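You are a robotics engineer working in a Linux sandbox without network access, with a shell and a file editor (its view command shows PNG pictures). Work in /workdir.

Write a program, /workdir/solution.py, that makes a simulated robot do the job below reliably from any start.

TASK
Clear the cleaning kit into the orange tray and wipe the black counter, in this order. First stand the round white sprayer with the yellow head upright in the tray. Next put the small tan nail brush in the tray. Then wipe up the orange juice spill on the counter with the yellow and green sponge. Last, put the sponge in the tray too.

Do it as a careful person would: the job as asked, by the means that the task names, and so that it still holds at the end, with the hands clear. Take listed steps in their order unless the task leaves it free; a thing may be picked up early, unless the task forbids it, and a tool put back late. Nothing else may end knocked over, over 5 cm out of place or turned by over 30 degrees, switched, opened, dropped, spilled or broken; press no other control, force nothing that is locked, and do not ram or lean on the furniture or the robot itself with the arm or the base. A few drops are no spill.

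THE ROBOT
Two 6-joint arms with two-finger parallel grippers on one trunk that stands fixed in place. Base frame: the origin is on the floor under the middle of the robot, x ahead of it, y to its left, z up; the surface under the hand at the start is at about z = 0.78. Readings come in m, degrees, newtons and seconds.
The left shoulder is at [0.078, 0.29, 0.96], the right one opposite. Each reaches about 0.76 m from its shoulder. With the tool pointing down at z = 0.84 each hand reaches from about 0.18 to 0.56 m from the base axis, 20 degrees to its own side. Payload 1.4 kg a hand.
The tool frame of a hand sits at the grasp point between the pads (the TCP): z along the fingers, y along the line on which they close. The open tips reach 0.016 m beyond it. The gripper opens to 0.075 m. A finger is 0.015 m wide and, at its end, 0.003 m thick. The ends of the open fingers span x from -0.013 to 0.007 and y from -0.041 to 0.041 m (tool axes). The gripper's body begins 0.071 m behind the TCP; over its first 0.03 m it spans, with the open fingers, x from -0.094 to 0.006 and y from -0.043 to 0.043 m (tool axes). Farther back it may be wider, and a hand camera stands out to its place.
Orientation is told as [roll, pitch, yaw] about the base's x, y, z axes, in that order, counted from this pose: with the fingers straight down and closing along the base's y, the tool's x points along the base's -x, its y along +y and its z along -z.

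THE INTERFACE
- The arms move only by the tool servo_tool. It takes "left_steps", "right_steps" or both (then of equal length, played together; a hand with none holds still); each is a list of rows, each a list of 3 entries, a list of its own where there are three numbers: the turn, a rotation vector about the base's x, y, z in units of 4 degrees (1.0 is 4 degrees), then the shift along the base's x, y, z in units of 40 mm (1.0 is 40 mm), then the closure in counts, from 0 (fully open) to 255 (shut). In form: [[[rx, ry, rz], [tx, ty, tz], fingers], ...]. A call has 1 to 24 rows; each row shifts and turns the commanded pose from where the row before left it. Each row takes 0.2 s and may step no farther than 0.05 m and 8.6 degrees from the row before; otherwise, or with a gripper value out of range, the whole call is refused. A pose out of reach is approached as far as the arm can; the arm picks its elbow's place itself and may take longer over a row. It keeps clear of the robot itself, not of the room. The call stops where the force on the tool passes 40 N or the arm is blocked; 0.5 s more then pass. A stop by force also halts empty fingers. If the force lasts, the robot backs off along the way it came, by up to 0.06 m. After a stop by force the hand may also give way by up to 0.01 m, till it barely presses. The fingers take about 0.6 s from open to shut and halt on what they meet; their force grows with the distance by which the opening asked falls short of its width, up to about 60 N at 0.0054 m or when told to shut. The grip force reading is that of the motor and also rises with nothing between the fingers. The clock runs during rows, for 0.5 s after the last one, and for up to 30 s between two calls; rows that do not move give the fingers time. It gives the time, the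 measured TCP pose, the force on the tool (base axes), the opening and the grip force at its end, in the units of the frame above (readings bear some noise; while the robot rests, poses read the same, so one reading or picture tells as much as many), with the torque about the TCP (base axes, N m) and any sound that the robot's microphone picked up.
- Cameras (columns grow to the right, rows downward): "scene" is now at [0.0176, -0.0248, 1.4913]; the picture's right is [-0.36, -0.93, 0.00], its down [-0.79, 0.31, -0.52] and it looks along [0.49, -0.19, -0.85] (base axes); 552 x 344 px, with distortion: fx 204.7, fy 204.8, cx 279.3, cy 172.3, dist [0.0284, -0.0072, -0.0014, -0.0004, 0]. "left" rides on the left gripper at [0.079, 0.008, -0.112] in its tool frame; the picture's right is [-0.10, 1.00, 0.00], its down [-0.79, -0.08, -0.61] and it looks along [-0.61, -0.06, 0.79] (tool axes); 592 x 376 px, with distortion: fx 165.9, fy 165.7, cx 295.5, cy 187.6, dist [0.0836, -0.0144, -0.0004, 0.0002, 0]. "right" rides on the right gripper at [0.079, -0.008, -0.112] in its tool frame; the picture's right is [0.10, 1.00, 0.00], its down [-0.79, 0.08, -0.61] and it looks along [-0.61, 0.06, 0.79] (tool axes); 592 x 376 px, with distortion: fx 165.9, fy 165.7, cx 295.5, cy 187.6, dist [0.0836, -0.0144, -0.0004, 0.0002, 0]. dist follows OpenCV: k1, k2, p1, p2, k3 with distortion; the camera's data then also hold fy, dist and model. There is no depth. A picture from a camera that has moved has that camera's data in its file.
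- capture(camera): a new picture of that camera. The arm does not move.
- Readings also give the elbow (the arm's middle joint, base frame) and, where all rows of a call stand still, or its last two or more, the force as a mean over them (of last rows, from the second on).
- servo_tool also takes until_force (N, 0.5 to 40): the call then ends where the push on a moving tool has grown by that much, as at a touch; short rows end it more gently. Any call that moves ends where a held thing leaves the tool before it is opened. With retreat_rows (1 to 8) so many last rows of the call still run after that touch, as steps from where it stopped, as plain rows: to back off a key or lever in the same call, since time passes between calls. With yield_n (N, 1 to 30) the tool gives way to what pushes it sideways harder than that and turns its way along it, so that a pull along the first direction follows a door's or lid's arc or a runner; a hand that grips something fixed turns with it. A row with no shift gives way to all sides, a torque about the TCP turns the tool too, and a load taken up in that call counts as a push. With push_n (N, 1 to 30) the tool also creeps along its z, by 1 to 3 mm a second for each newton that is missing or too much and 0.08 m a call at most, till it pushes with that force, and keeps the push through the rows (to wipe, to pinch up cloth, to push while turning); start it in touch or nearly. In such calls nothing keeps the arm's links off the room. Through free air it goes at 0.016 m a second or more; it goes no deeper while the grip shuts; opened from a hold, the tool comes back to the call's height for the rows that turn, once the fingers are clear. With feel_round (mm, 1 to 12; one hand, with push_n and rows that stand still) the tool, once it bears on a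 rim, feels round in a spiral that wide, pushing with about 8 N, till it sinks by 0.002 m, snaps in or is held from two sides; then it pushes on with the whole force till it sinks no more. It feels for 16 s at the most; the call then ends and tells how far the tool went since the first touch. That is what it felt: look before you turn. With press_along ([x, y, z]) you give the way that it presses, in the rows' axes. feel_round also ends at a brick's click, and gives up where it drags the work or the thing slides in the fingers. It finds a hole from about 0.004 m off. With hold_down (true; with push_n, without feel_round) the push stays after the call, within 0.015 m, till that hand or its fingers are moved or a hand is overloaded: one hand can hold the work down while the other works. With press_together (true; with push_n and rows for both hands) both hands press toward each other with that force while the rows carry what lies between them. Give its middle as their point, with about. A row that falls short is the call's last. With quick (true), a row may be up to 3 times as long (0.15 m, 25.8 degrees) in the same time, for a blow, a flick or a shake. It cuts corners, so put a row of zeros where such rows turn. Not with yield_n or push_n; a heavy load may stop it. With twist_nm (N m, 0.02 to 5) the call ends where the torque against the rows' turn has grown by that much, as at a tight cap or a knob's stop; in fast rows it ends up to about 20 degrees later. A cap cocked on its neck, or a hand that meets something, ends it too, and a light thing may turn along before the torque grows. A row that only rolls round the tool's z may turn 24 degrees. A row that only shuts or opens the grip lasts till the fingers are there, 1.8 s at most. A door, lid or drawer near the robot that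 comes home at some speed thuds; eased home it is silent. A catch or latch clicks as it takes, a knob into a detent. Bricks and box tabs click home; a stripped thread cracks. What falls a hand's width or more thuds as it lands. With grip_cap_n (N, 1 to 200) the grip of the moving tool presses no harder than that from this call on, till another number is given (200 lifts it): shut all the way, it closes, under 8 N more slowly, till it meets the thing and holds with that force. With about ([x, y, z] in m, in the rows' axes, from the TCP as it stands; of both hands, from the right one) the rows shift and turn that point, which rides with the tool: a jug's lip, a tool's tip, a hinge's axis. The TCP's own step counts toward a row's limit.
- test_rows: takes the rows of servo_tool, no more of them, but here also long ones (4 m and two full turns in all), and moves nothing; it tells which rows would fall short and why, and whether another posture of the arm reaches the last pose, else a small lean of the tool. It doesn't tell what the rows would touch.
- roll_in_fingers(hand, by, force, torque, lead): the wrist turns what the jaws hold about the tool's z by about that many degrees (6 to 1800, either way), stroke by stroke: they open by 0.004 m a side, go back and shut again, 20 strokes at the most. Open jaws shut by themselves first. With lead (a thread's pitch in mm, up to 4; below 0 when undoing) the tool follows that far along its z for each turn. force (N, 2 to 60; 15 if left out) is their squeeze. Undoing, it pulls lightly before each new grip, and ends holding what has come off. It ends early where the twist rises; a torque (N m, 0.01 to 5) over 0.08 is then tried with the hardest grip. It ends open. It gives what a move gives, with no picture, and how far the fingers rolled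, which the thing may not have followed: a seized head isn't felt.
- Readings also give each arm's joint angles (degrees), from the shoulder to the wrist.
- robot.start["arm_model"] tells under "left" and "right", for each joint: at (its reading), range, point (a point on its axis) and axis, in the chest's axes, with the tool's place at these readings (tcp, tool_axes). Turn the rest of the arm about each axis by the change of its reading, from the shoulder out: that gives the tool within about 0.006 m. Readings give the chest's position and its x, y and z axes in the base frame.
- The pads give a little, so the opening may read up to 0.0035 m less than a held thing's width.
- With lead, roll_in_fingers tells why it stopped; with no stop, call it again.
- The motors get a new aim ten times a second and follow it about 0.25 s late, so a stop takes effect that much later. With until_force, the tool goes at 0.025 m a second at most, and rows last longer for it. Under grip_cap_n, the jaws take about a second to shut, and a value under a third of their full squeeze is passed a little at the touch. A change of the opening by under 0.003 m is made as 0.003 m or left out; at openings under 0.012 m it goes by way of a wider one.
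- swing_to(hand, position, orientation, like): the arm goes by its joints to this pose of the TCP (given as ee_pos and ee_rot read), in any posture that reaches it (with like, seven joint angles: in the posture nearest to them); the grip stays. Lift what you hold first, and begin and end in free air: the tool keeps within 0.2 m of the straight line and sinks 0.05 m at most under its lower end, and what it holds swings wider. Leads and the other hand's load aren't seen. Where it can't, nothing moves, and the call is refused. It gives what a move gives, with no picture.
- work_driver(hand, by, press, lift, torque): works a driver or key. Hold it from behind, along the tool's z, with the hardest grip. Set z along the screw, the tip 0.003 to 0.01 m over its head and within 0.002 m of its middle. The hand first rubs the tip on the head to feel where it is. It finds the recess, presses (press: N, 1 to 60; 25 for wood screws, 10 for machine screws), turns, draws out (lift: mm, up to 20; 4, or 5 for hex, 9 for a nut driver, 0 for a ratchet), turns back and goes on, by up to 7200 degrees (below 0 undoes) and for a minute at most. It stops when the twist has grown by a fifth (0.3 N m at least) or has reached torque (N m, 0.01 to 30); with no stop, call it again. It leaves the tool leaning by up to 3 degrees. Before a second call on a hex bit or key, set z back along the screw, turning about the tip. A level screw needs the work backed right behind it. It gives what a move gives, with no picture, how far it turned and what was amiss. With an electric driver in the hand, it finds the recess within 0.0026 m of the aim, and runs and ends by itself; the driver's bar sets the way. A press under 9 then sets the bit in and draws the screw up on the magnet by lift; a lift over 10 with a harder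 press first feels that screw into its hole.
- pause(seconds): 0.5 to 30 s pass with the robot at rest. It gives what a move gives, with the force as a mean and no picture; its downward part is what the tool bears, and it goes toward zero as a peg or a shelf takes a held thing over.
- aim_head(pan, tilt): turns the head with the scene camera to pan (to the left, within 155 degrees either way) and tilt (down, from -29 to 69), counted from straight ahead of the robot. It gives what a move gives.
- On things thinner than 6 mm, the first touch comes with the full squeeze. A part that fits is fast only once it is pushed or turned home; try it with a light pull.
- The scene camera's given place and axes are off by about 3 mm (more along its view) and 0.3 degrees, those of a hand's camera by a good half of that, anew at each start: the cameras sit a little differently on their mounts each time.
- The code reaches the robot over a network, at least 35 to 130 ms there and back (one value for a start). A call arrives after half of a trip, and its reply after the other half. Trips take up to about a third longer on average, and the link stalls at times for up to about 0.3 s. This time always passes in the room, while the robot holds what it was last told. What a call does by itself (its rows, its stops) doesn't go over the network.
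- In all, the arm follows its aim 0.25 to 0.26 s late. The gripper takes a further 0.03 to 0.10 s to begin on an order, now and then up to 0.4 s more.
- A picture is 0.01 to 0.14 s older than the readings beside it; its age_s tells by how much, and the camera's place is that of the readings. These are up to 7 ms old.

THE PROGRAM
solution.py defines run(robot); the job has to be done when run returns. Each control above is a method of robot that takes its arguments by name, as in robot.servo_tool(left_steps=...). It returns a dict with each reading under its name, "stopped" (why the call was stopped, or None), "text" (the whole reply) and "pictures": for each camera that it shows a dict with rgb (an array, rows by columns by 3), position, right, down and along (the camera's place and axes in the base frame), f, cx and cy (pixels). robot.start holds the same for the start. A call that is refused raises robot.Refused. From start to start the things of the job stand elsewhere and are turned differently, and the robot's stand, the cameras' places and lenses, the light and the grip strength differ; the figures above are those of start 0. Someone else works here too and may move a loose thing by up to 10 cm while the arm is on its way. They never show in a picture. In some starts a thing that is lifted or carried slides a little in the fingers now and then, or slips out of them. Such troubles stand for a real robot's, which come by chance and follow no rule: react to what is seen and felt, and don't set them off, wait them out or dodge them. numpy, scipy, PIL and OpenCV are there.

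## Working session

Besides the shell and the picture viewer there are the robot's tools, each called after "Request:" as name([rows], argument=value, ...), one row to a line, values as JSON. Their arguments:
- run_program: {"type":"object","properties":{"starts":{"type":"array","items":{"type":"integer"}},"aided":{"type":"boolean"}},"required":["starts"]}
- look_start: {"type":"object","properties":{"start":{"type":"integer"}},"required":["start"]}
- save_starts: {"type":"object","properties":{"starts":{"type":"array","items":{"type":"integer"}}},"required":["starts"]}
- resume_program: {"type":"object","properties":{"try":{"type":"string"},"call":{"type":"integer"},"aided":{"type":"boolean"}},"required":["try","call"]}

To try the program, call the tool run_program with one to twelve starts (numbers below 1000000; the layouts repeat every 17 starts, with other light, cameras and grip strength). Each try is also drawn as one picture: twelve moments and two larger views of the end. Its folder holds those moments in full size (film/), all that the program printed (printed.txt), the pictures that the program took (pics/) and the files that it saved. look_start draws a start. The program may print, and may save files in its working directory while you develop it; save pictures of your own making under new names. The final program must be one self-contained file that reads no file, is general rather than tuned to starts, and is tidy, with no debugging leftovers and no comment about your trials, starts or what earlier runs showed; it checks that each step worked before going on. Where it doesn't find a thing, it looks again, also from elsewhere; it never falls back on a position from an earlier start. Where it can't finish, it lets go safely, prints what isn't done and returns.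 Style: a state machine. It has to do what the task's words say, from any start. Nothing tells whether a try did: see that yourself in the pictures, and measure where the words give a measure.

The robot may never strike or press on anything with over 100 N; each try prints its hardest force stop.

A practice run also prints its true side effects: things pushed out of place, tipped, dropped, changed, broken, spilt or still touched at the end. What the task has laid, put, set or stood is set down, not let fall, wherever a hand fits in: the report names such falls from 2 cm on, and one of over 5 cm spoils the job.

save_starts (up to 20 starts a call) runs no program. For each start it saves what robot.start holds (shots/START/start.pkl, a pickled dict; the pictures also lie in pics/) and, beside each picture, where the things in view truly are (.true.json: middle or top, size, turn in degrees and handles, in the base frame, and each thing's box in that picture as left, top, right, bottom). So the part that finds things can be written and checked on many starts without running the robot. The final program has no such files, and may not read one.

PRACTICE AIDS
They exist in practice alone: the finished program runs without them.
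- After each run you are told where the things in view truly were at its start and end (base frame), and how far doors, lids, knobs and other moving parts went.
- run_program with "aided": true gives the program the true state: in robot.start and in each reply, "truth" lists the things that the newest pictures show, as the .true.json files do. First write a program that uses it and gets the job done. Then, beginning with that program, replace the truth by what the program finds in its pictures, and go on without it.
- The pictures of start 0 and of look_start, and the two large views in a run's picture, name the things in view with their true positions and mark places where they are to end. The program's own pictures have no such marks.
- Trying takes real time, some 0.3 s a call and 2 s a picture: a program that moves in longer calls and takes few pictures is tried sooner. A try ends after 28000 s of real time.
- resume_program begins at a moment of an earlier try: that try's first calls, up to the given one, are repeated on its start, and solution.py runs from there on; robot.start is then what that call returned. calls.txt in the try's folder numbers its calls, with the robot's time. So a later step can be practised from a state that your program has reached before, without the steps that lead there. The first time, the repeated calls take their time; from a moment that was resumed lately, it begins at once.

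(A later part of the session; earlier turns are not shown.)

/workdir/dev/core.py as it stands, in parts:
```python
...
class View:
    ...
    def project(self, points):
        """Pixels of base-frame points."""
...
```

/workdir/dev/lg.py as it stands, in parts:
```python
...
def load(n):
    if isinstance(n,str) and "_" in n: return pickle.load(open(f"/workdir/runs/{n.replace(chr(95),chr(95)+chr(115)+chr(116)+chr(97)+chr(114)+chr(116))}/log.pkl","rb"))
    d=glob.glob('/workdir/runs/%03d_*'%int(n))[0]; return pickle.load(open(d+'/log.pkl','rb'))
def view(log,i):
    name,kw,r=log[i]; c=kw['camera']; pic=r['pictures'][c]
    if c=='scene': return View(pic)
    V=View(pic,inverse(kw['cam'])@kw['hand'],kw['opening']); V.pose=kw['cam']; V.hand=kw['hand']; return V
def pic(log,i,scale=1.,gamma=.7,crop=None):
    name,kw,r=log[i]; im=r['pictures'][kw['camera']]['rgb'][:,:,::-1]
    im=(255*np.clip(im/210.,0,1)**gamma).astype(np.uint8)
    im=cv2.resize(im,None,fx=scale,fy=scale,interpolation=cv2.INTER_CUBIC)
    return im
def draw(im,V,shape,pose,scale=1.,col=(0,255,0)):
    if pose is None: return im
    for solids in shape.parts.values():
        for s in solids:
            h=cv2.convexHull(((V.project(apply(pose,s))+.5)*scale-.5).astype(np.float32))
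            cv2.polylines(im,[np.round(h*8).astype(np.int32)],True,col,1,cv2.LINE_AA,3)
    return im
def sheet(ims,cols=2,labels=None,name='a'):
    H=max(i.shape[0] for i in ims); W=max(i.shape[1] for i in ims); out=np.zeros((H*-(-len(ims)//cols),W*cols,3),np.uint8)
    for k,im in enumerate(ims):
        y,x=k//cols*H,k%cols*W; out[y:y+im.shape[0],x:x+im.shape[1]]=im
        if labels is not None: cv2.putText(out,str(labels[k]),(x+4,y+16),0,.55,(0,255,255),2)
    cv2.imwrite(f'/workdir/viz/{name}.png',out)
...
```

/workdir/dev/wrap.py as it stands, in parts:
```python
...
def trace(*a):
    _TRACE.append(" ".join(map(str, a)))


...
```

Request:
run_program(starts=[0,2,6,13,15,16,5,11])

```text
start 0: the program ran to its end; ended at 375 s after 263 calls; force stops 0; side effects: none; picture: runs/042_start0/film.png
truly, at the start (base frame, m): water sprayer middle [0.46, -0.27, 0.851], turned -90.0 degrees; tray top [0.443, -0.057, 0.784], turned 4.0 degrees; nail brush middle [0.44, 0.14, 0.797], turned -15.0 degrees; sponge middle [0.664, 0.201, 0.796]; red trigger middle [0.46, -0.231, 0.924], turned to -0.0 degrees (shut 0.0, open 20.0); yellow spray head middle [0.46, -0.254, 0.88], turned -90.0 degrees; orange tray middle [0.443, -0.057, 0.809], turned 4.0 degrees; checked cloth middle [0.678, -0.184, 0.792], its own corners [[0.725, -0.123, 0.781], [0.601, -0.095, 0.781], [0.606, -0.281, 0.781], [0.718, -0.243, 0.781]], 52% lying open
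truly, at the end (base frame, m): water sprayer middle [0.508, -0.089, 0.855], turned -156.0 degrees; tray top [0.443, -0.057, 0.784], turned 4.0 degrees; nail brush middle [0.43, -0.014, 0.801], turned 3.0 degrees; sponge middle [0.408, -0.089, 0.8]
truly, parts that move: red trigger turns from 0 (shut) to 20 (open) degrees: -0 at the start, -0 to -0 on the way, -0 at the end; bathroom cleaner trigger turns from 0 (shut) to 20 (open) degrees: -0 at the start, -0 to -0 on the way, -0 at the end; top counter drawer slides from 0 (shut) to 420 (open) mm: 0 at the start, 0 to 0 on the way, 0 at the end; left cupboard door turns from 0 (shut) to 100 (open) degrees: 0 at the start, 0 to 0 on the way, 0 at the end; middle counter drawer slides from 0 (shut) to 420 (open) mm: 0 at the start, 0 to 0 on the way, 0 at the end
scenario nail brush gap -0.005 along -0.018
scenario sponge gap 0.004 along 0.021
Setback in stow: the left hand finds no free way
Done: the counter is wiped and the kit is in the tray.

start 2: the program ran to its end; ended at 470 s after 295 calls; force stops 0; side effects: none; picture: runs/042_start2/film.png
truly, at the start (base frame, m): water sprayer middle [0.46, -0.27, 0.851], turned -90.0 degrees; tray top [0.47, -0.03, 0.784], turned -90.0 degrees; nail brush middle [0.385, 0.258, 0.797], turned 98.0 degrees; sponge middle [0.623, 0.195, 0.796]; yellow spray head middle [0.46, -0.254, 0.88], turned -90.0 degrees; red trigger middle [0.46, -0.231, 0.924], turned to -0.0 degrees (shut 0.0, open 20.0); orange tray middle [0.47, -0.03, 0.809], turned -90.0 degrees
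truly, at the end (base frame, m): water sprayer middle [0.5, -0.095, 0.855], turned -143.0 degrees; tray top [0.461, -0.032, 0.784], turned -85.0 degrees; nail brush middle [0.416, -0.019, 0.801], turned 95.0 degrees; sponge middle [0.486, 0.022, 0.8]
truly, parts that move: red trigger turns from 0 (shut) to 20 (open) degrees: -0 at the start, -0 to -0 on the way, -0 at the end; bathroom cleaner trigger turns from 0 (shut) to 20 (open) degrees: -0 at the start, -0 to -0 on the way, -0 at the end; top counter drawer slides from 0 (shut) to 420 (open) mm: 0 at the start, 0 to 0 on the way, 0 at the end; middle counter drawer slides from 0 (shut) to 420 (open) mm: 0 at the start, 0 to 0 on the way, 0 at the end; left cupboard door turns from 0 (shut) to 100 (open) degrees: 0 at the start, 0 to 0 on the way, 0 at the end
scenario nail brush gap 0.000 along -0.017
Setback in reach: the nail brush is out of reach
Setback in reach: the nail brush is out of reach
scenario sponge gap -0.007 along 0.006
Done: the counter is wiped and the kit is in the tray.

start 6: the program ran to its end; ended at 311 s after 186 calls; force stops 0; side effects: sponge was laid on the spill, not wiped over it; picture: runs/042_start6/film.png
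truly, at the start (base frame, m): water sprayer middle [0.41, -0.22, 0.851], turned -90.0 degrees; tray top [0.384, 0.058, 0.784], turned -83.0 degrees; nail brush middle [0.321, 0.291, 0.797], turned 177.0 degrees; sponge middle [0.574, 0.251, 0.796]; yellow spray head middle [0.41, -0.204, 0.88], turned -90.0 degrees; red trigger middle [0.41, -0.181, 0.924], turned to -0.0 degrees (shut 0.0, open 20.0); orange tray middle [0.384, 0.058, 0.809], turned -83.0 degrees; empty soap carton middle [0.606, 0.434, 0.797], turned -104.0 degrees; top counter drawer middle [0.504, 0.415, 0.63], slid to 0.0 (shut 0.0, open 0.42); red-striped cloth middle [0.665, 0.065, 0.781], its own corners [[0.554, 0.154, 0.782], [0.565, -0.039, 0.782], [0.775, -0.02, 0.781], [0.762, 0.17, 0.782]], 97% lying open; laundry capsule middle [0.591, 0.583, 0.794], turned 4.0 degrees
truly, at the end (base frame, m): water sprayer middle [0.425, -0.004, 0.855], turned -142.0 degrees; tray top [0.383, 0.055, 0.784], turned -83.0 degrees; nail brush middle [0.435, 0.239, 0.797], turned -127.0 degrees; sponge middle [0.574, 0.251, 0.796]; empty soap carton middle [0.606, 0.434, 0.797], turned -104.0 degrees; laundry capsule middle [0.591, 0.583, 0.794], turned 4.0 degrees; laundry capsule middle [0.589, 0.626, 0.794], turned -2.0 degrees
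truly, parts that move: red trigger turns from 0 (shut) to 20 (open) degrees: -0 at the start, -0 to -0 on the way, -0 at the end; top counter drawer slides from 0 (shut) to 420 (open) mm: 0 at the start, 0 to 0 on the way, 0 at the end; bathroom cleaner trigger turns from 0 (shut) to 20 (open) degrees: -0 at the start, -0 to -0 on the way, -0 at the end; middle counter drawer slides from 0 (shut) to 420 (open) mm: 0 at the start, 0 to 0 on the way, 0 at the end; left cupboard door turns from 0 (shut) to 100 (open) degrees: 0 at the start, 0 to 0 on the way, 0 at the end
scenario nail brush gap -0.002 along -0.008
Setback in reach: the nail brush is not where it was
Setback in reach: the nail brush is not where it was
Setback in grasp: the nail brush is not where it was
Setback in grasp: the nail brush is not where it was
Setback in grasp: the nail brush is not where it was
Setback in reach: the nail brush is not where it was
Not done: put the nail brush in the tray; wipe up the juice; put the sponge in the tray

start 13: the program ran to its end; ended at 905 s after 513 calls; force stops 0; side effects: none; picture: runs/042_start13/film.png
truly, at the start (base frame, m): water sprayer middle [0.46, -0.22, 0.851], turned -90.0 degrees; tray top [0.47, 0.02, 0.784], turned -90.0 degrees; nail brush middle [0.379, 0.229, 0.797], turned 27.0 degrees; sponge middle [0.619, 0.278, 0.796]; yellow spray head middle [0.46, -0.204, 0.88], turned -90.0 degrees; red trigger middle [0.46, -0.181, 0.924], turned to -0.0 degrees (shut 0.0, open 20.0); orange tray middle [0.47, 0.02, 0.809], turned -90.0 degrees; empty soap carton middle [0.656, 0.434, 0.797], turned -104.0 degrees; top counter drawer middle [0.554, 0.415, 0.63], slid to 0.0 (shut 0.0, open 0.42)
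truly, at the end (base frame, m): water sprayer middle [0.504, -0.043, 0.855], turned -150.0 degrees; tray top [0.47, 0.02, 0.784], turned -90.0 degrees; nail brush middle [0.426, 0.032, 0.801], turned -91.0 degrees; sponge middle [0.517, 0.177, 0.796]
truly, parts that move: red trigger turns from 0 (shut) to 20 (open) degrees: -0 at the start, -0 to -0 on the way, -0 at the end; top counter drawer slides from 0 (shut) to 420 (open) mm: 0 at the start, 0 to 0 on the way, 0 at the end; bathroom cleaner trigger turns from 0 (shut) to 20 (open) degrees: -0 at the start, -0 to -0 on the way, -0 at the end; left cupboard door turns from 0 (shut) to 100 (open) degrees: 0 at the start, 0 to 0 on the way, 0 at the end; middle counter drawer slides from 0 (shut) to 420 (open) mm: 0 at the start, 0 to 0 on the way, 0 at the end
scenario nail brush gap 0.003 along 0.004
scenario sponge gap -0.006 along -0.010
Setback in nudge: the sponge is not where it was
Setback in nudge: the sponge is not where it was
Setback in nudge: the sponge is not where it was
Setback in nudge: the sponge is not where it was
Setback in nudge: the sponge is not where it was
Not done: put the sponge in the tray

start 15: the program ran to its end; ended at 421 s after 278 calls; force stops 0; side effects: none; picture: runs/042_start15/film.png
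truly, at the start (base frame, m): water sprayer middle [0.41, -0.27, 0.851], turned -90.0 degrees; tray top [0.42, -0.03, 0.784], turned -90.0 degrees; nail brush middle [0.323, 0.173, 0.797], turned -165.0 degrees; sponge middle [0.597, 0.253, 0.796]; yellow spray head middle [0.41, -0.254, 0.88], turned -90.0 degrees; red trigger middle [0.41, -0.231, 0.924], turned to -0.0 degrees (shut 0.0, open 20.0); orange tray middle [0.42, -0.03, 0.809], turned -90.0 degrees; empty soap carton middle [0.606, 0.384, 0.797], turned -104.0 degrees; top counter drawer middle [0.504, 0.365, 0.63], slid to 0.0 (shut 0.0, open 0.42)
truly, at the end (base frame, m): water sprayer middle [0.454, -0.098, 0.855], turned -149.0 degrees; tray top [0.42, -0.03, 0.784], turned -90.0 degrees; nail brush middle [0.374, -0.032, 0.801], turned 90.0 degrees; sponge middle [0.448, 0.016, 0.8]; laundry capsule middle [0.591, 0.533, 0.794], turned 4.0 degrees; laundry capsule middle [0.589, 0.576, 0.794], turned -2.0 degrees; yellow spray head middle [0.468, -0.09, 0.884], turned -149.0 degrees; empty soap carton middle [0.606, 0.384, 0.797], turned -104.0 degrees
truly, parts that move: red trigger turns from 0 (shut) to 20 (open) degrees: -0 at the start, -0 to -0 on the way, -0 at the end; top counter drawer slides from 0 (shut) to 420 (open) mm: 0 at the start, 0 to 0 on the way, 0 at the end; bathroom cleaner trigger turns from 0 (shut) to 20 (open) degrees: -0 at the start, -0 to -0 on the way, -0 at the end; left cupboard door turns from 0 (shut) to 100 (open) degrees: 0 at the start, 0 to 0 on the way, 0 at the end; middle counter drawer slides from 0 (shut) to 420 (open) mm: 0 at the start, 0 to 0 on the way, 0 at the end
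scenario nail brush gap -0.001 along -0.005
Setback in stow: stopped in row 6 (left hand): the held thing left the tool; the commanded pose is now the measured one
Setback in stow: the left hand does not get where it should
Done: the counter is wiped and the kit is in the tray.

start 16: the program ran to its end; ended at 803 s after 420 calls; force stops 0; side effects: sponge was laid on the spill, not wiped over it; picture: runs/042_start16/film.png
truly, at the start (base frame, m): water sprayer middle [0.46, -0.27, 0.851], turned -90.0 degrees; tray top [0.47, -0.03, 0.784], turned -90.0 degrees; nail brush middle [0.37, 0.178, 0.797], turned 138.0 degrees; sponge middle [0.642, 0.262, 0.796]; yellow spray head middle [0.46, -0.254, 0.88], turned -90.0 degrees; red trigger middle [0.46, -0.231, 0.924], turned to -0.0 degrees (shut 0.0, open 20.0); orange tray middle [0.47, -0.03, 0.809], turned -90.0 degrees
truly, at the end (base frame, m): water sprayer middle [0.505, -0.094, 0.855], turned -149.0 degrees; tray top [0.47, -0.03, 0.784], turned -90.0 degrees; nail brush middle [0.528, 0.11, 0.797], turned -179.0 degrees; sponge middle [0.642, 0.262, 0.796]; yellow spray head middle [0.519, -0.085, 0.884], turned -149.0 degrees
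truly, parts that move: red trigger turns from 0 (shut) to 20 (open) degrees: -0 at the start, -0 to -0 on the way, -0 at the end; bathroom cleaner trigger turns from 0 (shut) to 20 (open) degrees: -0 at the start, -0 to -0 on the way, -0 at the end; top counter drawer slides from 0 (shut) to 420 (open) mm: 0 at the start, 0 to 0 on the way, 0 at the end; left cupboard door turns from 0 (shut) to 100 (open) degrees: 0 at the start, 0 to 0 on the way, 0 at the end; middle counter drawer slides from 0 (shut) to 420 (open) mm: 0 at the start, 0 to 0 on the way, 0 at the end
scenario nail brush gap -0.007 along -0.005
Setback in nudge: the fingers cannot get behind the nail brush
Setback in reach: the nail brush is out of reach
Setback in reach: the nail brush is not where it was
Setback in reach: the nail brush is not where it was
Setback in reach: the nail brush is not where it was
Setback in reach: the nail brush is not where it was
Setback in reach: the nail brush is not where it was
Not done: put the nail brush in the tray; wipe up the juice; put the sponge in the tray

start 5: the program ran to its end; ended at 358 s after 246 calls; force stops 0; side effects: tray was pushed out of place; picture: runs/042_start5/film.png
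truly, at the start (base frame, m): water sprayer middle [0.41, -0.32, 0.851], turned -90.0 degrees; tray top [0.414, -0.068, 0.784], turned -98.0 degrees; nail brush middle [0.328, 0.16, 0.797], turned -142.0 degrees; sponge middle [0.618, 0.197, 0.796]; yellow spray head middle [0.41, -0.304, 0.88], turned -90.0 degrees; red trigger middle [0.41, -0.281, 0.924], turned to -0.0 degrees (shut 0.0, open 20.0); orange tray middle [0.414, -0.068, 0.809], turned -98.0 degrees; empty soap carton middle [0.606, 0.334, 0.797], turned -104.0 degrees; red-striped cloth middle [0.665, -0.035, 0.781], its own corners [[0.554, 0.054, 0.782], [0.566, -0.139, 0.782], [0.775, -0.12, 0.781], [0.762, 0.07, 0.782]], 97% lying open
truly, at the end (base frame, m): water sprayer middle [0.462, -0.134, 0.856], turned -180.0 degrees; tray top [0.473, -0.056, 0.785], turned -123.0 degrees; nail brush middle [0.414, -0.051, 0.802], turned 60.0 degrees; sponge middle [0.496, 0.014, 0.802]; yellow spray head middle [0.478, -0.134, 0.884], turned -180.0 degrees; laundry capsule middle [0.591, 0.483, 0.794], turned 4.0 degrees; laundry capsule middle [0.589, 0.526, 0.794], turned -2.0 degrees; red trigger middle [0.501, -0.134, 0.928], turned to -0.0 degrees (shut 0.0, open 20.0)
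truly, parts that move: red trigger turns from 0 (shut) to 20 (open) degrees: -0 at the start, -0 to -0 on the way, -0 at the end; bathroom cleaner trigger turns from 0 (shut) to 20 (open) degrees: -0 at the start, -0 to -0 on the way, -0 at the end; top counter drawer slides from 0 (shut) to 420 (open) mm: 0 at the start, 0 to 0 on the way, 0 at the end; middle counter drawer slides from 0 (shut) to 420 (open) mm: 0 at the start, 0 to 0 on the way, 0 at the end; left cupboard door turns from 0 (shut) to 100 (open) degrees: 0 at the start, 0 to 0 on the way, 0 at the end
The sprayer has slid in the fingers and is put back.
Setback in stow: stopped in row 5 (left hand): the held thing left the tool; the commanded pose is now the measured one
scenario sponge gap 0.004 along -0.018
Done: the counter is wiped and the kit is in the tray.

start 11: the program ran to its end; ended at 301 s after 173 calls; force stops 0; side effects: sponge was laid on the spill, not wiped over it; picture: runs/042_start11/film.png
truly, at the start (base frame, m): water sprayer middle [0.41, -0.27, 0.851], turned -90.0 degrees; tray top [0.42, -0.03, 0.784], turned -90.0 degrees; nail brush middle [0.329, 0.246, 0.797], turned -170.0 degrees; sponge middle [0.564, 0.175, 0.796]; yellow spray head middle [0.41, -0.254, 0.88], turned -90.0 degrees; red trigger middle [0.41, -0.231, 0.924], turned to -0.0 degrees (shut 0.0, open 20.0); orange tray middle [0.42, -0.03, 0.809], turned -90.0 degrees
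truly, at the end (base frame, m): water sprayer middle [0.452, -0.095, 0.855], turned -148.0 degrees; tray top [0.42, -0.03, 0.784], turned -90.0 degrees; nail brush middle [0.52, 0.157, 0.797], turned 131.0 degrees; sponge middle [0.587, 0.182, 0.796]; laundry capsule middle [0.591, 0.533, 0.794], turned 4.0 degrees; yellow spray head middle [0.466, -0.087, 0.884], turned -148.0 degrees; laundry capsule middle [0.589, 0.576, 0.794], turned -2.0 degrees; empty soap carton middle [0.606, 0.384, 0.797], turned -104.0 degrees
truly, parts that move: red trigger turns from 0 (shut) to 20 (open) degrees: -0 at the start, -0 to -0 on the way, -0 at the end; bathroom cleaner trigger turns from 0 (shut) to 20 (open) degrees: -0 at the start, -0 to -0 on the way, -0 at the end; top counter drawer slides from 0 (shut) to 420 (open) mm: 0 at the start, 0 to 0 on the way, 0 at the end; middle counter drawer slides from 0 (shut) to 420 (open) mm: 0 at the start, 0 to 0 on the way, 0 at the end; left cupboard door turns from 0 (shut) to 100 (open) degrees: 0 at the start, 0 to 0 on the way, 0 at the end
scenario nail brush gap -0.001 along 0.030
Setback in reach: the nail brush is out of reach
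Setback in grasp: the nail brush is not where it was
Setback in grasp: the nail brush is not where it was
Setback in reach: the nail brush is out of reach
Setback in reach: the nail brush is out of reach
Setback in reach: the nail brush is out of reach
Setback in reach: the nail brush is out of reach
Setback in reach: the nail brush is out of reach
Setback in reach: the nail brush is out of reach
Not done: put the nail brush in the tray; wipe up the juice; put the sponge in the tray
```

```bash
cd /workdir; cat > dev/st.py <<'E'
import sys,re
for l in open('/workdir/runs/%s/trace.txt'%sys.argv[1].replace('_','_start')):
    l=l.rstrip()
    if l.startswith('STATE'):
        if l.split()[1] in('survey','recover','reach'): continue
        m=dict(re.findall(r"'(\w+)': '\((.*?) t\d+\)'",l))
        print(l.split()[1],l.split()[2],' '.join('%s(%s)'%(k,v.replace(' 0.780','').replace('0.','.')) for k,v in m.items() if k!='Sprayer') if l.split()[1]=='choose' else '',end=' ' if l.split()[1]!='choose' else ' ')
        if l.split()[1]=='choose': print()
    elif l.startswith('SETBACK'): print('\n  !!',l[8:70])
    elif 'look_closely' in l: print(l.split('look_closely')[1].replace('0.','.').replace(' t0',''),end=' ')
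    elif 'plan_nudge' in l and 'None' not in l: last=l
    elif 'capture left' in l or 'capture right' in l: print(l.split()[0],end='')
print()
E
for r in 5 6; do echo == $r; python3 dev/st.py 042_$r; done
```

```text
== 5
choose None Tray(.419 -.074 y83) Brush(.333 .156 y38) Sponge(.624 .192 y134) 
calibrate Sprayer  #5#7#9#14 Sprayer(.420 -.319 .779 y89) grasp Sprayer  #16 Sprayer(.420 -.319 .779 y90) #18 Sprayer(.419 -.320 .779 y90) #24#27put_back Sprayer  choose Sprayer Tray(.419 -.074 y82) Brush(.333 .156 y38) Sponge(.623 .192 y135) 
#39 Sprayer(.424 -.320 .779 y91) grasp Sprayer  #41 Sprayer(.422 -.319 .778 y91) #43 Sprayer(.423 -.320 .778 y91) #49#52stow Sprayer  #54#57#59choose Sprayer Tray(.419 -.074 y82) Brush(.333 .156 y38) Sponge(.623 .192 y134) 
calibrate Brush  #66#68#70#74 Brush(.331 .154 .778 y38) grasp Brush  #76 Brush(.331 .154 .777 y38) #82#85choose Brush Tray(.419 -.074 y82) Brush(.311 .097 y127) Sponge(.624 .192 y134) 
#93 Brush(.309 .096 .778 y126) grasp Brush  #95 Brush(.309 .096 .778 y126) #101#104stow Brush  #107#110#113#115choose Brush Tray(.478 -.062 y57) Brush(.425 -.058 .784 y59) Sponge(.623 .192 y135) 
#125 Sponge(.617 .198 .780 y136) grasp Sponge  #127 Sponge(.618 .196 .779 y135) #133#136set_aside Sponge  #139#141#146choose Sponge Tray(.478 -.062 y57) Brush(.425 -.058 .784 y60) Sponge(.500 .285 y91) 
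#153 Sponge(.499 .292 .781 y91) grasp Sponge  #155 Sponge(.498 .292 .780 y91) #162#165wipe Sponge  #169#173#176#179inspect Sponge  #185#187#193choose Sponge Tray(.478 -.062 y57) Brush(.425 -.058 .784 y60) Sponge(.582 .097 y160) 
nudge Sponge  #207 Sponge(.572 .096 .780 y151) choose Sponge Tray(.478 -.062 y57) Brush(.425 -.058 .784 y60) Sponge(.538 .145 y164) 
#220 Sponge(.530 .145 .783 y167) grasp Sponge  #222 Sponge(.530 .145 .782 y167) #228#231stow Sponge  #233#236#238#243choose Sponge Tray(.479 -.062 y57) Brush(.425 -.059 .784 y59) Sponge(.505 .011 .784 y145) 
finish Sponge  
== 6
choose None Tray(.387 .063 y97) Brush(.324 .296 y178) Sponge(.577 .255 y103) 
calibrate Sprayer  #6#8#10#15 Sprayer(.409 -.214 .775 y90) grasp Sprayer  #17 Sprayer(.410 -.215 .777 y90) #19 Sprayer(.410 -.213 .778 y91) #25#28stow Sprayer  #30#33#35choose Sprayer Tray(.387 .063 y97) Brush(.324 .296 y178) Sponge(.577 .255 y104) 
calibrate Brush  #43#45#47#51 Brush(.319 .300 .777 y177) grasp Brush  #53 Brush(.318 .300 .777 y177) #59#62#65#67choose Brush Tray(.387 .062 y97) BrushOnSide(.374 .235 y-169) Sponge(.577 .255 y104) 
nudge BrushOnSide  #81 Brush(.366 .223 .776 y-171) choose Brush Tray(.386 .060 y97) BrushOnSide(.342 .228 y-167) Sponge(.577 .255 y104) 
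nudge BrushOnSide  #92 Brush(.337 .221 .778 y-162) choose Brush Tray(.386 .060 y97) BrushOnSide(.397 .239 y-174) Sponge(.577 .255 y103) 
nudge BrushOnSide  #103 BrushOnSide(.397 .238 .780 y-174) choose BrushOnSide Tray(.386 .060 y97) BrushOnSide(.398 .239 y-170) Sponge(.577 .255 y104) 
nudge BrushOnSide  #114 Brush(.382 .221 .775 y-153) choose Brush Tray(.386 .060 y97) Sponge(.577 .255 y103) BrushOnSide(.461 .229 y17) 
nudge BrushOnSide  #128 Brush(.445 .230 .776 y26) choose Brush Tray(.386 .060 y97) Brush(.439 .243 y53) Sponge(.577 .255 y104) 
#141
  !! the nail brush is not where it was
choose Brush Tray(.386 .060 y97) Brush(.439 .243 y54) Sponge(.577 .255 y104) 
#148
  !! the nail brush is not where it was
choose Brush Tray(.386 .060 y97) Brush(.439 .244 y53) Sponge(.577 .255 y103) 
#155 Brush(.430 .245 .780 y53) grasp Brush  #157
  !! the nail brush is not where it was
choose Brush Tray(.386 .060 y97) Brush(.439 .243 y53) Sponge(.577 .255 y104) 
#164 Brush(.433 .246 .780 y53) grasp Brush  #166
  !! the nail brush is not where it was
choose Brush Tray(.386 .060 y97) Brush(.439 .244 y53) Sponge(.577 .255 y103) 
#173 Brush(.429 .245 .780 y53) grasp Brush  #175
  !! the nail brush is not where it was
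choose Brush Tray(.386 .060 y97) Brush(.439 .243 y52) Sponge(.577 .255 y103) 
#182
  !! the nail brush is not where it was
choose Brush Tray(.386 .060 y97) Brush(.439 .244 y54) Sponge(.577 .255 y103) 
give_up Brush  
```

View /workdir/runs/042_start5/film.png

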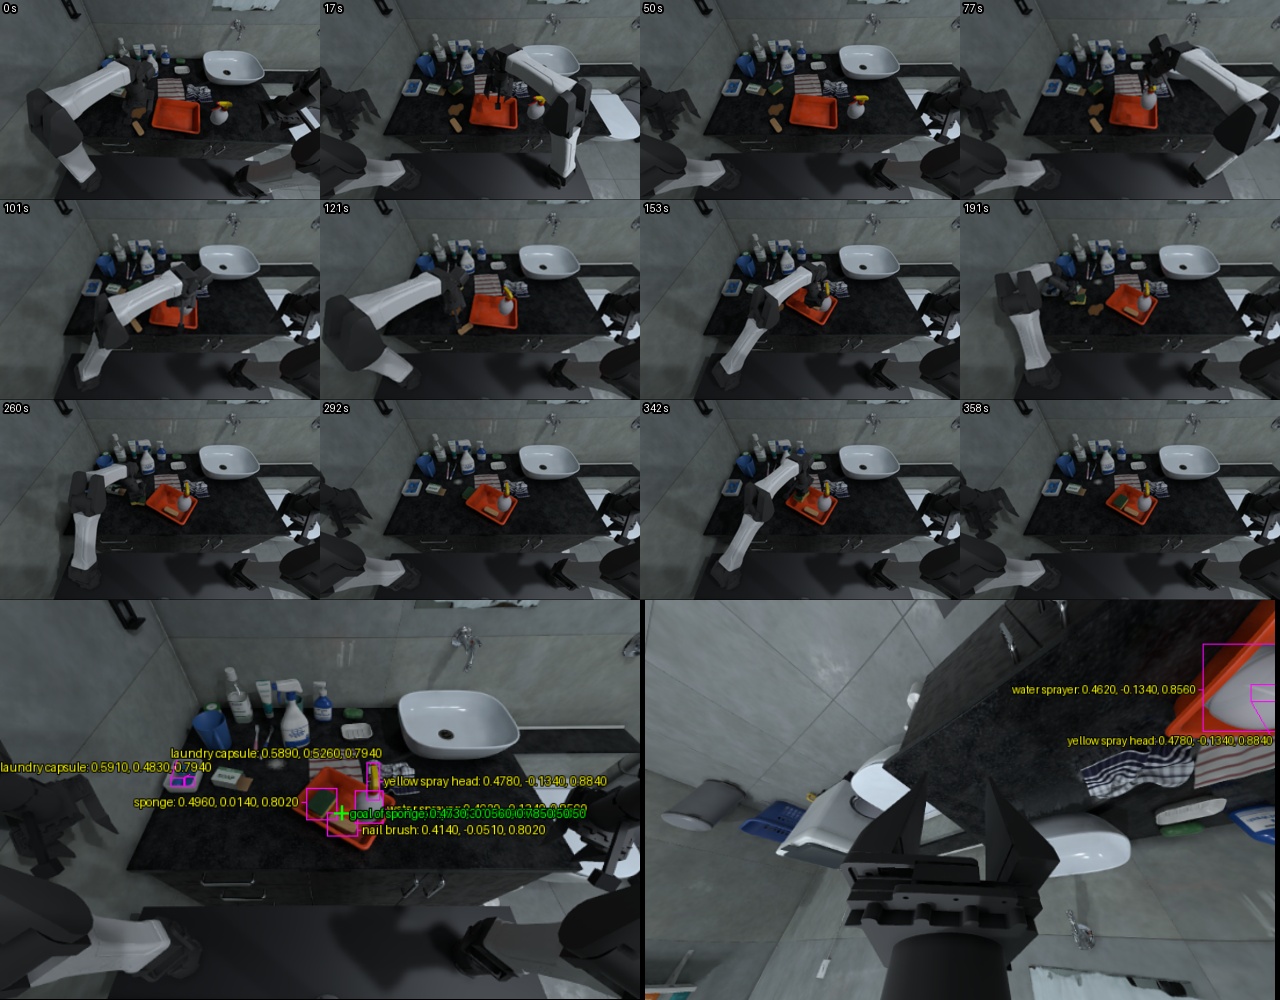

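```bash
cd /workdir; awk '/#84 /,/#118 /' runs/042_start5/trace.txt | cut -c1-250; python3 - <<'E'
import sys; sys.path.insert(0,'/workdir/dev')
from lg import *
log=load('042_5')
ids=[93,101,104,107,108,110]
sheet([pic(log,i) for i in ids],3,ids)
E
```

```text
  #84 t115.4 servo l x4  [0.3247, 0.158, 0.83] [-0.3, -18.1, 38.6] [-0.4, -0.2, -2.2] 0.0351 56.2   err -0.1 1.4 0.6
  #85 capture left
  #86 t117.1 servo l x14  [0.3576, 0.141, 0.8865] [-0.9, -16.3, 23.5] [-1.7, -0.4, 1.2] 0.0 42.9 stopped in row 5 (left hand): the held thing left the tool; the commanded pose is now the measured one ['stopped in row 5 (left hand): the held thing lef
STATE recover Brush {'Tray': '(0.419 -0.074 0.780 y82 t0)', 'Sprayer': '(0.448 -0.150 0.784 y23 t0)', 'Sponge': '(0.623 0.192 0.780 y134 t0)', 'Brush': '(0.331 0.154 0.780 y38 t0)'} juice 409 cpu 7.5
  #87 t118.9 servo l x4  [0.3574, 0.1409, 0.8866] [-0.8, -16.4, 23.4] [-0.6, -0.3, 0.5] 0.0483 0.1  
  #88 t120.8 servo l x6  [0.3364, 0.1326, 0.9526] [-0.6, -16.0, 23.1] [-1.6, 1.6, -2.4] 0.0483 0.1   err 0.7 -0.1 0.3
STATE survey Brush {'Tray': '(0.419 -0.074 0.780 y82 t0)', 'Sprayer': '(0.448 -0.150 0.784 y23 t0)', 'Sponge': '(0.623 0.192 0.780 y134 t0)'} juice 409 cpu 7.5
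  #89 t124.2 servo l x14  [0.2503, 0.4618, 1.0345] [-2.0, -11.5, 42.0] [1.5, 1.7, -0.4] 0.0483 0.0  
  #90 capture scene
    find_tray (0.419 -0.074 0.780 y82 t0)
STATE choose Brush {'Tray': '(0.419 -0.074 0.780 y82 t0)', 'Sprayer': '(0.448 -0.149 0.784 y24 t0)', 'Brush': '(0.311 0.097 0.780 y127 t0)', 'Sponge': '(0.624 0.192 0.780 y134 t0)'} juice 408 cpu 8.1
    plan_grips lean 20 roll 0 yaw 180
    plan_grips lean -20 roll 0 yaw -0
STATE reach Brush {'Tray': '(0.419 -0.074 0.780 y82 t0)', 'Sprayer': '(0.448 -0.149 0.784 y24 t0)', 'Brush': '(0.311 0.097 0.780 y127 t0)', 'Sponge': '(0.624 0.192 0.780 y134 t0)'} juice 408 cpu 8.2
  #91 t126.0 servo l x1  [0.2503, 0.4617, 1.035] [-2.1, -11.6, 42.0] [-0.6, 0.0, -2.3] 0.0621 0.0  
    plan_grips lean -20 roll 0 yaw -0
  #92 t129.7 servo l x15  [0.2901, 0.1241, 0.8732] [-2.6, -19.2, -51.4] [0.9, 0.4, 2.6] 0.0621 0.0  
  #93 capture left
    look_closely Brush(0.309 0.096 0.778 y126 t0)
STATE grasp Brush {'Tray': '(0.419 -0.074 0.780 y82 t0)', 'Sprayer': '(0.448 -0.149 0.784 y24 t0)', 'Sponge': '(0.624 0.192 0.780 y134 t0)', 'Brush': '(0.309 0.096 0.780 y126 t0)'} juice 408 cpu 8.5
  #94 t131.4 servo l x3  [0.2937, 0.1163, 0.8429] [-2.3, -19.5, -52.4] [0.6, 0.7, 1.6] 0.0621 0.1   err 1.5 0.6 -0.6
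  #95 capture left
    look_closely Brush(0.309 0.096 0.778 y126 t0)
  #96 t132.6 servo l x1  [0.2962, 0.1142, 0.8349] [-2.2, -19.9, -53.0] [1.1, 0.5, 1.6] 0.0621 0.1   err 0.6 1.4 1.0
  #97 t133.4 servo l x1  [0.2961, 0.1109, 0.8285] [-2.4, -19.6, -52.5] [-2.2, 2.6, 1.0] 0.0621 0.1   err 0.3 -0.6 0.1
  #98 t134.3 servo l x1  [0.2974, 0.1098, 0.8207] [-2.5, -19.3, -52.7] [-1.6, 2.8, 0.9] 0.0621 0.0   err 1.4 -0.2 0.1
  #99 t135.3 servo l x1  [0.3017, 0.1057, 0.815] [-2.0, -20.1, -52.9] [-1.0, 0.4, 2.6] 0.0621 0.0   err -2.1 0.9 -0.5
  #100 t136.2 servo l x1  [0.2999, 0.1044, 0.8062] [-2.7, -19.4, -52.8] [-0.7, 0.2, 0.6] 0.0621 0.2   err 0.9 -1.3 0.0
  #101 capture left
  #102 t138.3 servo l x6  [0.2997, 0.1042, 0.8062] [-2.7, -19.4, -52.8] [-0.9, 0.8, 2.5] 0.0351 55.4  
  #103 t139.8 servo l x4  [0.2968, 0.1065, 0.8283] [-2.9, -18.9, -52.5] [1.1, 0.5, -5.8] 0.0351 56.3   err 4.3 -1.0 1.6
  #104 capture left
STATE stow Brush {'Tray': '(0.419 -0.074 0.780 y82 t0)', 'Sprayer': '(0.448 -0.149 0.784 y24 t0)', 'Sponge': '(0.624 0.192 0.780 y134 t0)', 'Brush': '(0.309 0.096 0.780 y126 t0)'} juice 408 cpu 8.9
  #105 t142.7 servo l x10  [0.4074, 0.146, 0.8276] [-3.0, -19.3, -52.3] [-5.3, 0.8, -1.4] 0.0351 55.7   err 1.4 1.6 0.7
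    plan_spot (0.465 -0.030 0.784 y82 t0)
  #106 t148.5 servo l x16  [0.4638, -0.0212, 0.897] [-2.5, -21.6, -96.2] [-4.5, 3.9, -0.9] 0.0351 55.7  
  #107 capture left
  #108 capture scene
    find_tray (0.477 -0.059 0.780 y59 t0)
    plan_spot (0.421 -0.055 0.784 y59 t0)
  #109 t152.4 servo l x10  [0.4184, -0.0435, 0.8929] [-1.8, -21.1, -118.9] [0.2, 0.7, 0.4] 0.0351 56.2  
  #110 capture left
  #111 capture scene
    find_tray (0.478 -0.062 0.780 y57 t0)
  #112 t154.9 servo l x7  [0.4183, -0.0401, 0.8348] [-2.4, -21.2, -118.6] [-4.0, 3.1, -0.4] 0.0351 55.6   err 4.3 -0.7 2.5
  #113 capture left
  #114 t156.1 servo l x2  [0.42, -0.0444, 0.8313] [-1.5, -21.4, -119.1] [-0.1, -0.5, 0.6] 0.0351 55.6   err -1.6 3.0 -5.6
  #115 capture left
  #116 t157.2 servo l x1  [0.4192, -0.0416, 0.8235] [-2.3, -21.3, -118.8] [5.2, -4.6, 0.4] 0.0351 56.1   err 3.0 0.9 1.1
  #117 t158.7 servo l x4  [0.4176, -0.0442, 0.8155] [-2.1, -21.6, -118.7] [5.6, -3.4, 5.4] 0.0351 55.5   err -3.0 0.8 -6.3
  #118 t160.7 servo l x4  [0.4169, -0.0437, 0.8162] [-2.3, -21.6, -118.6] [-2.0, 1.7, 0.0] 0.0481 0.0  
```

View /workdir/viz/a.png

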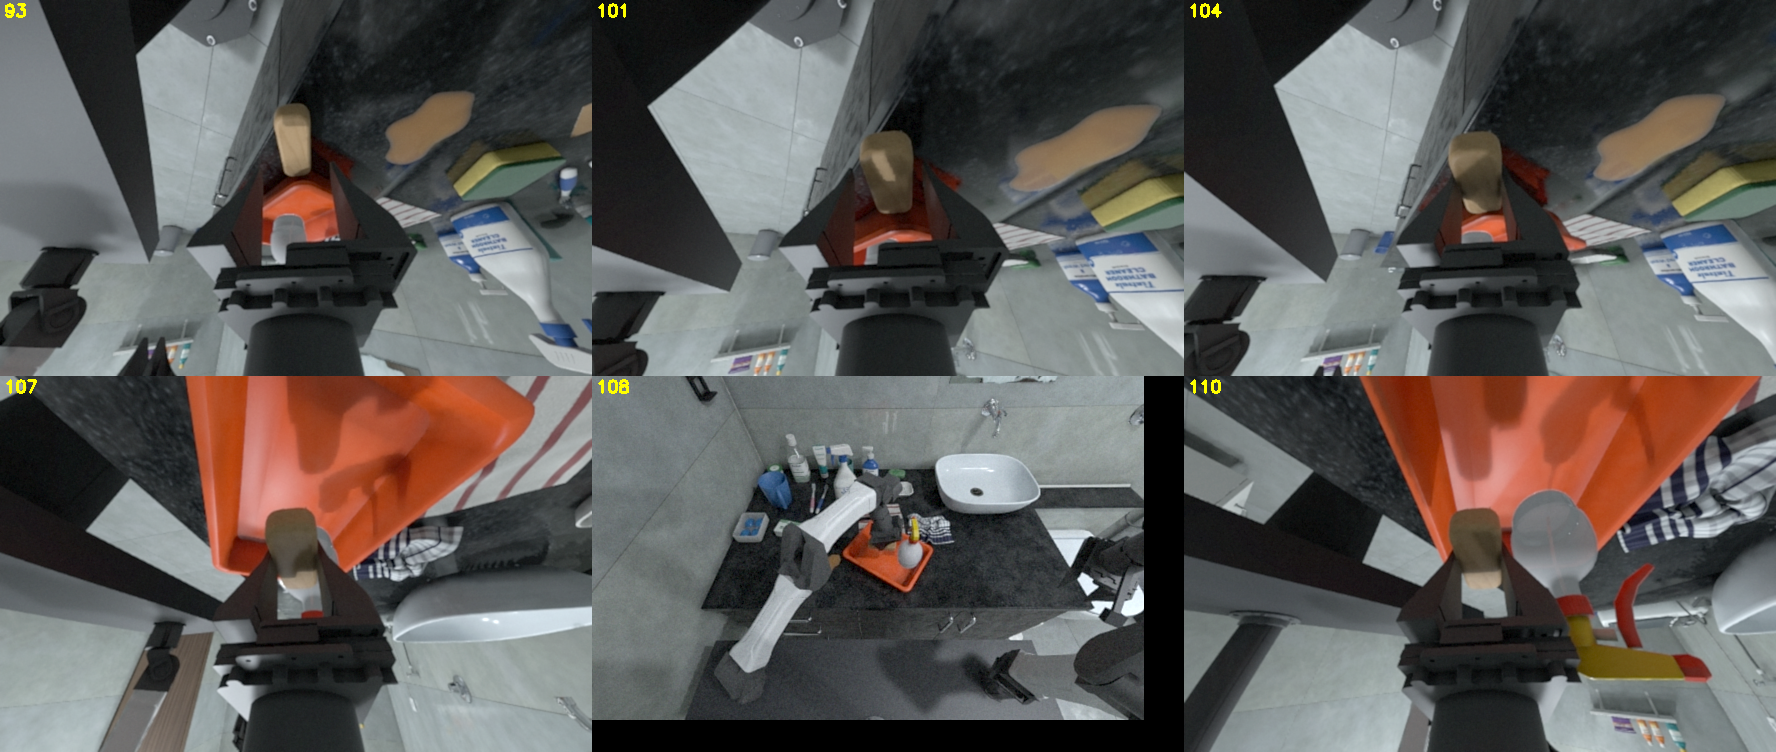

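```bash
cd /workdir; for r in 13 16 11 15; do echo == $r; python3 dev/st.py 042_$r | sed 's/Tray([^)]*) //' | tail -n +5 | cut -c1-200; done
```

```text
== 13
#92 Brush(.484 .253 .778 y18) grasp Brush  #95 Brush(.482 .251 .780 y20) #101#104stow Brush  #107#110#112choose Brush Brush(.437 .037 .784 y88) Sponge(.626 .282 y2) 
#120 Sponge(.620 .285 .783 y4) grasp Sponge  #122 Sponge(.620 .286 .782 y4) #128#131wipe Sponge  #135#139#143#147inspect Sponge  #153#155#160search Sponge  #180#182#184#186#188#190#193#195choose Spong
#200 Sponge(.476 .195 .780 y5) nudge Sponge  #203
  !! the sponge is not where it was
search Sponge  #219#221#223#225#227#229#232#234choose Sponge Brush(.438 .038 .784 y88) Sponge(.478 .202 y6) 
nudge Sponge  #238
  !! the sponge is not where it was
search Sponge  #254#256#258#260#262#264#267#269#271#273choose Sponge Brush(.438 .037 .784 y88) Sponge(.472 .198 y7) 
nudge Sponge  #277 Sponge(.472 .197 .787 y5) search Sponge  #298#300#302#304#306#308#311#313#315#317choose Sponge Brush(.437 .037 .784 y88) Sponge(.519 .190 y7) 
nudge Sponge  #321
  !! the sponge is not where it was
search Sponge  #337#339#341#343#345#347#350#352#354#356choose Sponge Brush(.438 .037 .784 y87) Sponge(.519 .189 y9) 
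nudge Sponge  #360
  !! the sponge is not where it was
search Sponge  #376#378#380#382#384#386#389#391#393#395#397#399search Sponge  #413#415#417#419#421#423#426#428#430#432choose Sponge Brush(.437 .037 .784 y88) Sponge(.519 .190 y7) 
nudge Sponge  #436
  !! the sponge is not where it was
search Sponge  #452#454#456#458#460#462#465#467#469#471#473#475search Sponge  #489#491#493#495#497#499#502#504#506#508#510#512give_up Sponge  
== 16
nudge BrushOnSide  #97 BrushOnSide(.480 .134 .780 y178) search BrushOnSide  #117#119#121#123#125#127#130#132choose BrushOnSide Sponge(.639 .257 y10) BrushOnSide(.483 .137 y177) 
nudge BrushOnSide  #136 BrushOnSide(.484 .134 .780 y-176) search BrushOnSide  #156#158#160#162#164#166#169#171choose BrushOnSide Sponge(.639 .257 y9) BrushOnSide(.486 .137 y179) 
nudge BrushOnSide  #175 Brush(.483 .119 .775 y-178) 
  !! the fingers cannot get behind the nail brush
search Brush  #191#193#195#197#199#201#204#206choose Brush Sponge(.639 .257 y10) BrushOnSide(.488 .125 y180) 

  !! the nail brush is out of reach
choose BrushOnSide Sponge(.639 .258 y10) BrushOnSide(.492 .117 y2) 
nudge BrushOnSide  #219 BrushOnSide(.483 .127 .780 y-173) search BrushOnSide  #240#242#244#246#248#250#253#255#257choose BrushOnSide Sponge(.639 .257 y10) Brush(.483 .198 y123) 
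#261
  !! the nail brush is not where it was
search Brush  #278#280#282#284#286#288#291#293#295choose Brush Sponge(.639 .257 y10) Brush(.482 .198 y123) 
#299
  !! the nail brush is not where it was
search Brush  #316#318#320choose Brush Sponge(.639 .257 y10) Brush(.489 .209 y125) 
#324
  !! the nail brush is not where it was
search Brush  #340#342#344#346#348#350#353#355#357choose Brush Sponge(.639 .257 y10) Brush(.482 .198 y123) 
#361
  !! the nail brush is not where it was
search Brush  #378#380#382choose Brush Sponge(.639 .257 y10) Brush(.489 .209 y125) 
#386
  !! the nail brush is not where it was
search Brush  #402#404#406#408#410#412#415#417#419choose Brush Sponge(.639 .257 y10) Brush(.482 .198 y123) 
give_up Brush  
== 11
nudge Brush  #93 Brush(.492 .137 .775 y164) choose Brush BrushOnSide(.531 .154 y130) Sponge(.600 .179 y33) 
#105 Brush(.523 .146 .774 y130) #108 BrushOnBack(.573 .090 .780 y139) 
  !! the nail brush is out of reach
choose BrushOnBack Brush(.521 .148 y132) Sponge(.600 .179 y33) 
#116 Brush(.523 .147 .774 y132) grasp Brush  #118
  !! the nail brush is not where it was
choose Brush Brush(.521 .148 y132) Sponge(.599 .179 y33) 
#125 Brush(.520 .150 .776 y131) grasp Brush  #127
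  !! the nail brush is not where it was
choose Brush BrushOnSide(.531 .155 y130) Sponge(.600 .179 y33) 
#134 Brush(.520 .150 .776 y130) #137 BrushOnBack(.567 .093 .780 y135) 
  !! the nail brush is out of reach
choose BrushOnBack BrushOnSide(.531 .154 y130) Sponge(.599 .178 y33) 
#145 Brush(.521 .149 .775 y130) 
  !! the nail brush is out of reach
choose Brush Brush(.521 .148 y132) Sponge(.597 .177 y32) 

  !! the nail brush is out of reach
choose Brush Brush(.521 .148 y132) Sponge(.600 .179 y33) 
#155 BrushOnBack(.575 .087 .780 y139) #158 Brush(.523 .146 .776 y130) 
  !! the nail brush is out of reach
choose Brush BrushOnSide(.530 .154 y131) Sponge(.600 .179 y33) 
#166 Brush(.521 .149 .775 y130) 
  !! the nail brush is out of reach
choose Brush Brush(.521 .148 y132) Sponge(.599 .179 y33) 

  !! the nail brush is out of reach
choose Brush BrushOnSide(.530 .154 y130) Sponge(.600 .179 y34) 
give_up BrushOnSide  
== 15
nudge Brush  #92 Brush(.402 .135 .776 y13) choose Brush Brush(.449 .137 y-162) Sponge(.608 .250 y14) 
nudge Brush  #103 Brush(.441 .131 .774 y-163) choose Brush Brush(.490 .139 y22) Sponge(.608 .250 y14) 
nudge Brush  #114 Brush(.482 .137 .777 y22) choose Brush Brush(.457 .161 y52) Sponge(.608 .250 y14) 
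#125 Brush(.447 .153 .775 y54) grasp Brush  #127 Brush(.448 .152 .775 y54) #133#136stow Brush  
  !! stopped in row 6 (left hand): the held thing left the tool; th
choose Brush BrushOnSide(.450 .170 y-5) Sponge(.608 .250 y14) 
#144 BrushOnSide(.440 .166 .780 y-6) grasp BrushOnSide  #147 BrushOnSide(.441 .164 .780 y-6) #153#156set_aside BrushOnSide  #159#161choose BrushOnSide Brush(.470 .328 y143) Sponge(.608 .249 y13) 
#169 Brush(.458 .322 .773 y142) grasp Brush  #171 Brush(.459 .322 .773 y141) #177#180stow Brush  #182#185#187choose Brush Brush(.387 -.035 .784 y89) Sponge(.608 .250 y14) 
#195 Sponge(.594 .246 .781 y16) grasp Sponge  #197 Sponge(.595 .244 .779 y16) #203#206wipe Sponge  #210#214#218#222inspect Sponge  #228#230set_aside Sponge  #237#239#244choose Sponge Brush(.387 -.035 
#250 Sponge(.596 .246 .782 y17) grasp Sponge  #252 Sponge(.596 .244 .780 y16) #259#262stow Sponge  #265#268#270#275choose Sponge Brush(.387 -.035 .784 y89) Sponge(.459 .015 .784 y92) 
finish Sponge  
```

```bash
cd /workdir; python3 - <<'E'
import sys; sys.path.insert(0,'/workdir/dev')
from lg import *
ims=[];lab=[]
for r,ids in ((6,(103,141,157)),(13,(203,238,321)),(16,(97,136,261)),(11,(108,118,137))):
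    log=load('042_%d'%r)
    for k in ids:
        V=view(log,k); snap=[s[1] for e in log[:k] for s in e[1].get('states',[])][-1]
        im=pic(log,k); draw(im,V,globals()[snap['shape']],snap['things'].get(snap['shape']),col=(255,0,0)); ims.append(im); lab.append('%d #%d'%(r,k))
sheet(ims,3,lab)
ims=[];lab=[]
for r,ids in ((6,(78,89,100,111,125,137)),(13,(163,205)),(16,(92,99,139)),(11,(101,111))):
    log=load('042_%d'%r)
    for k in ids:
        while not(log[k][0]=='capture' and log[k][1]['camera']=='scene'): k+=1
        V=view(log,k); u=V.project(np.array([[.45,.16,.8]]))[0].astype(int)
        im=pic(log,k,4)[4*(u[1]-40):4*(u[1]+40),4*(u[0]-40):4*(u[0]+40)]; ims.append(im); lab.append('%d #%d'%(r,k))
sheet(ims,5,lab,'b')
E
```

```text
(no output)
```

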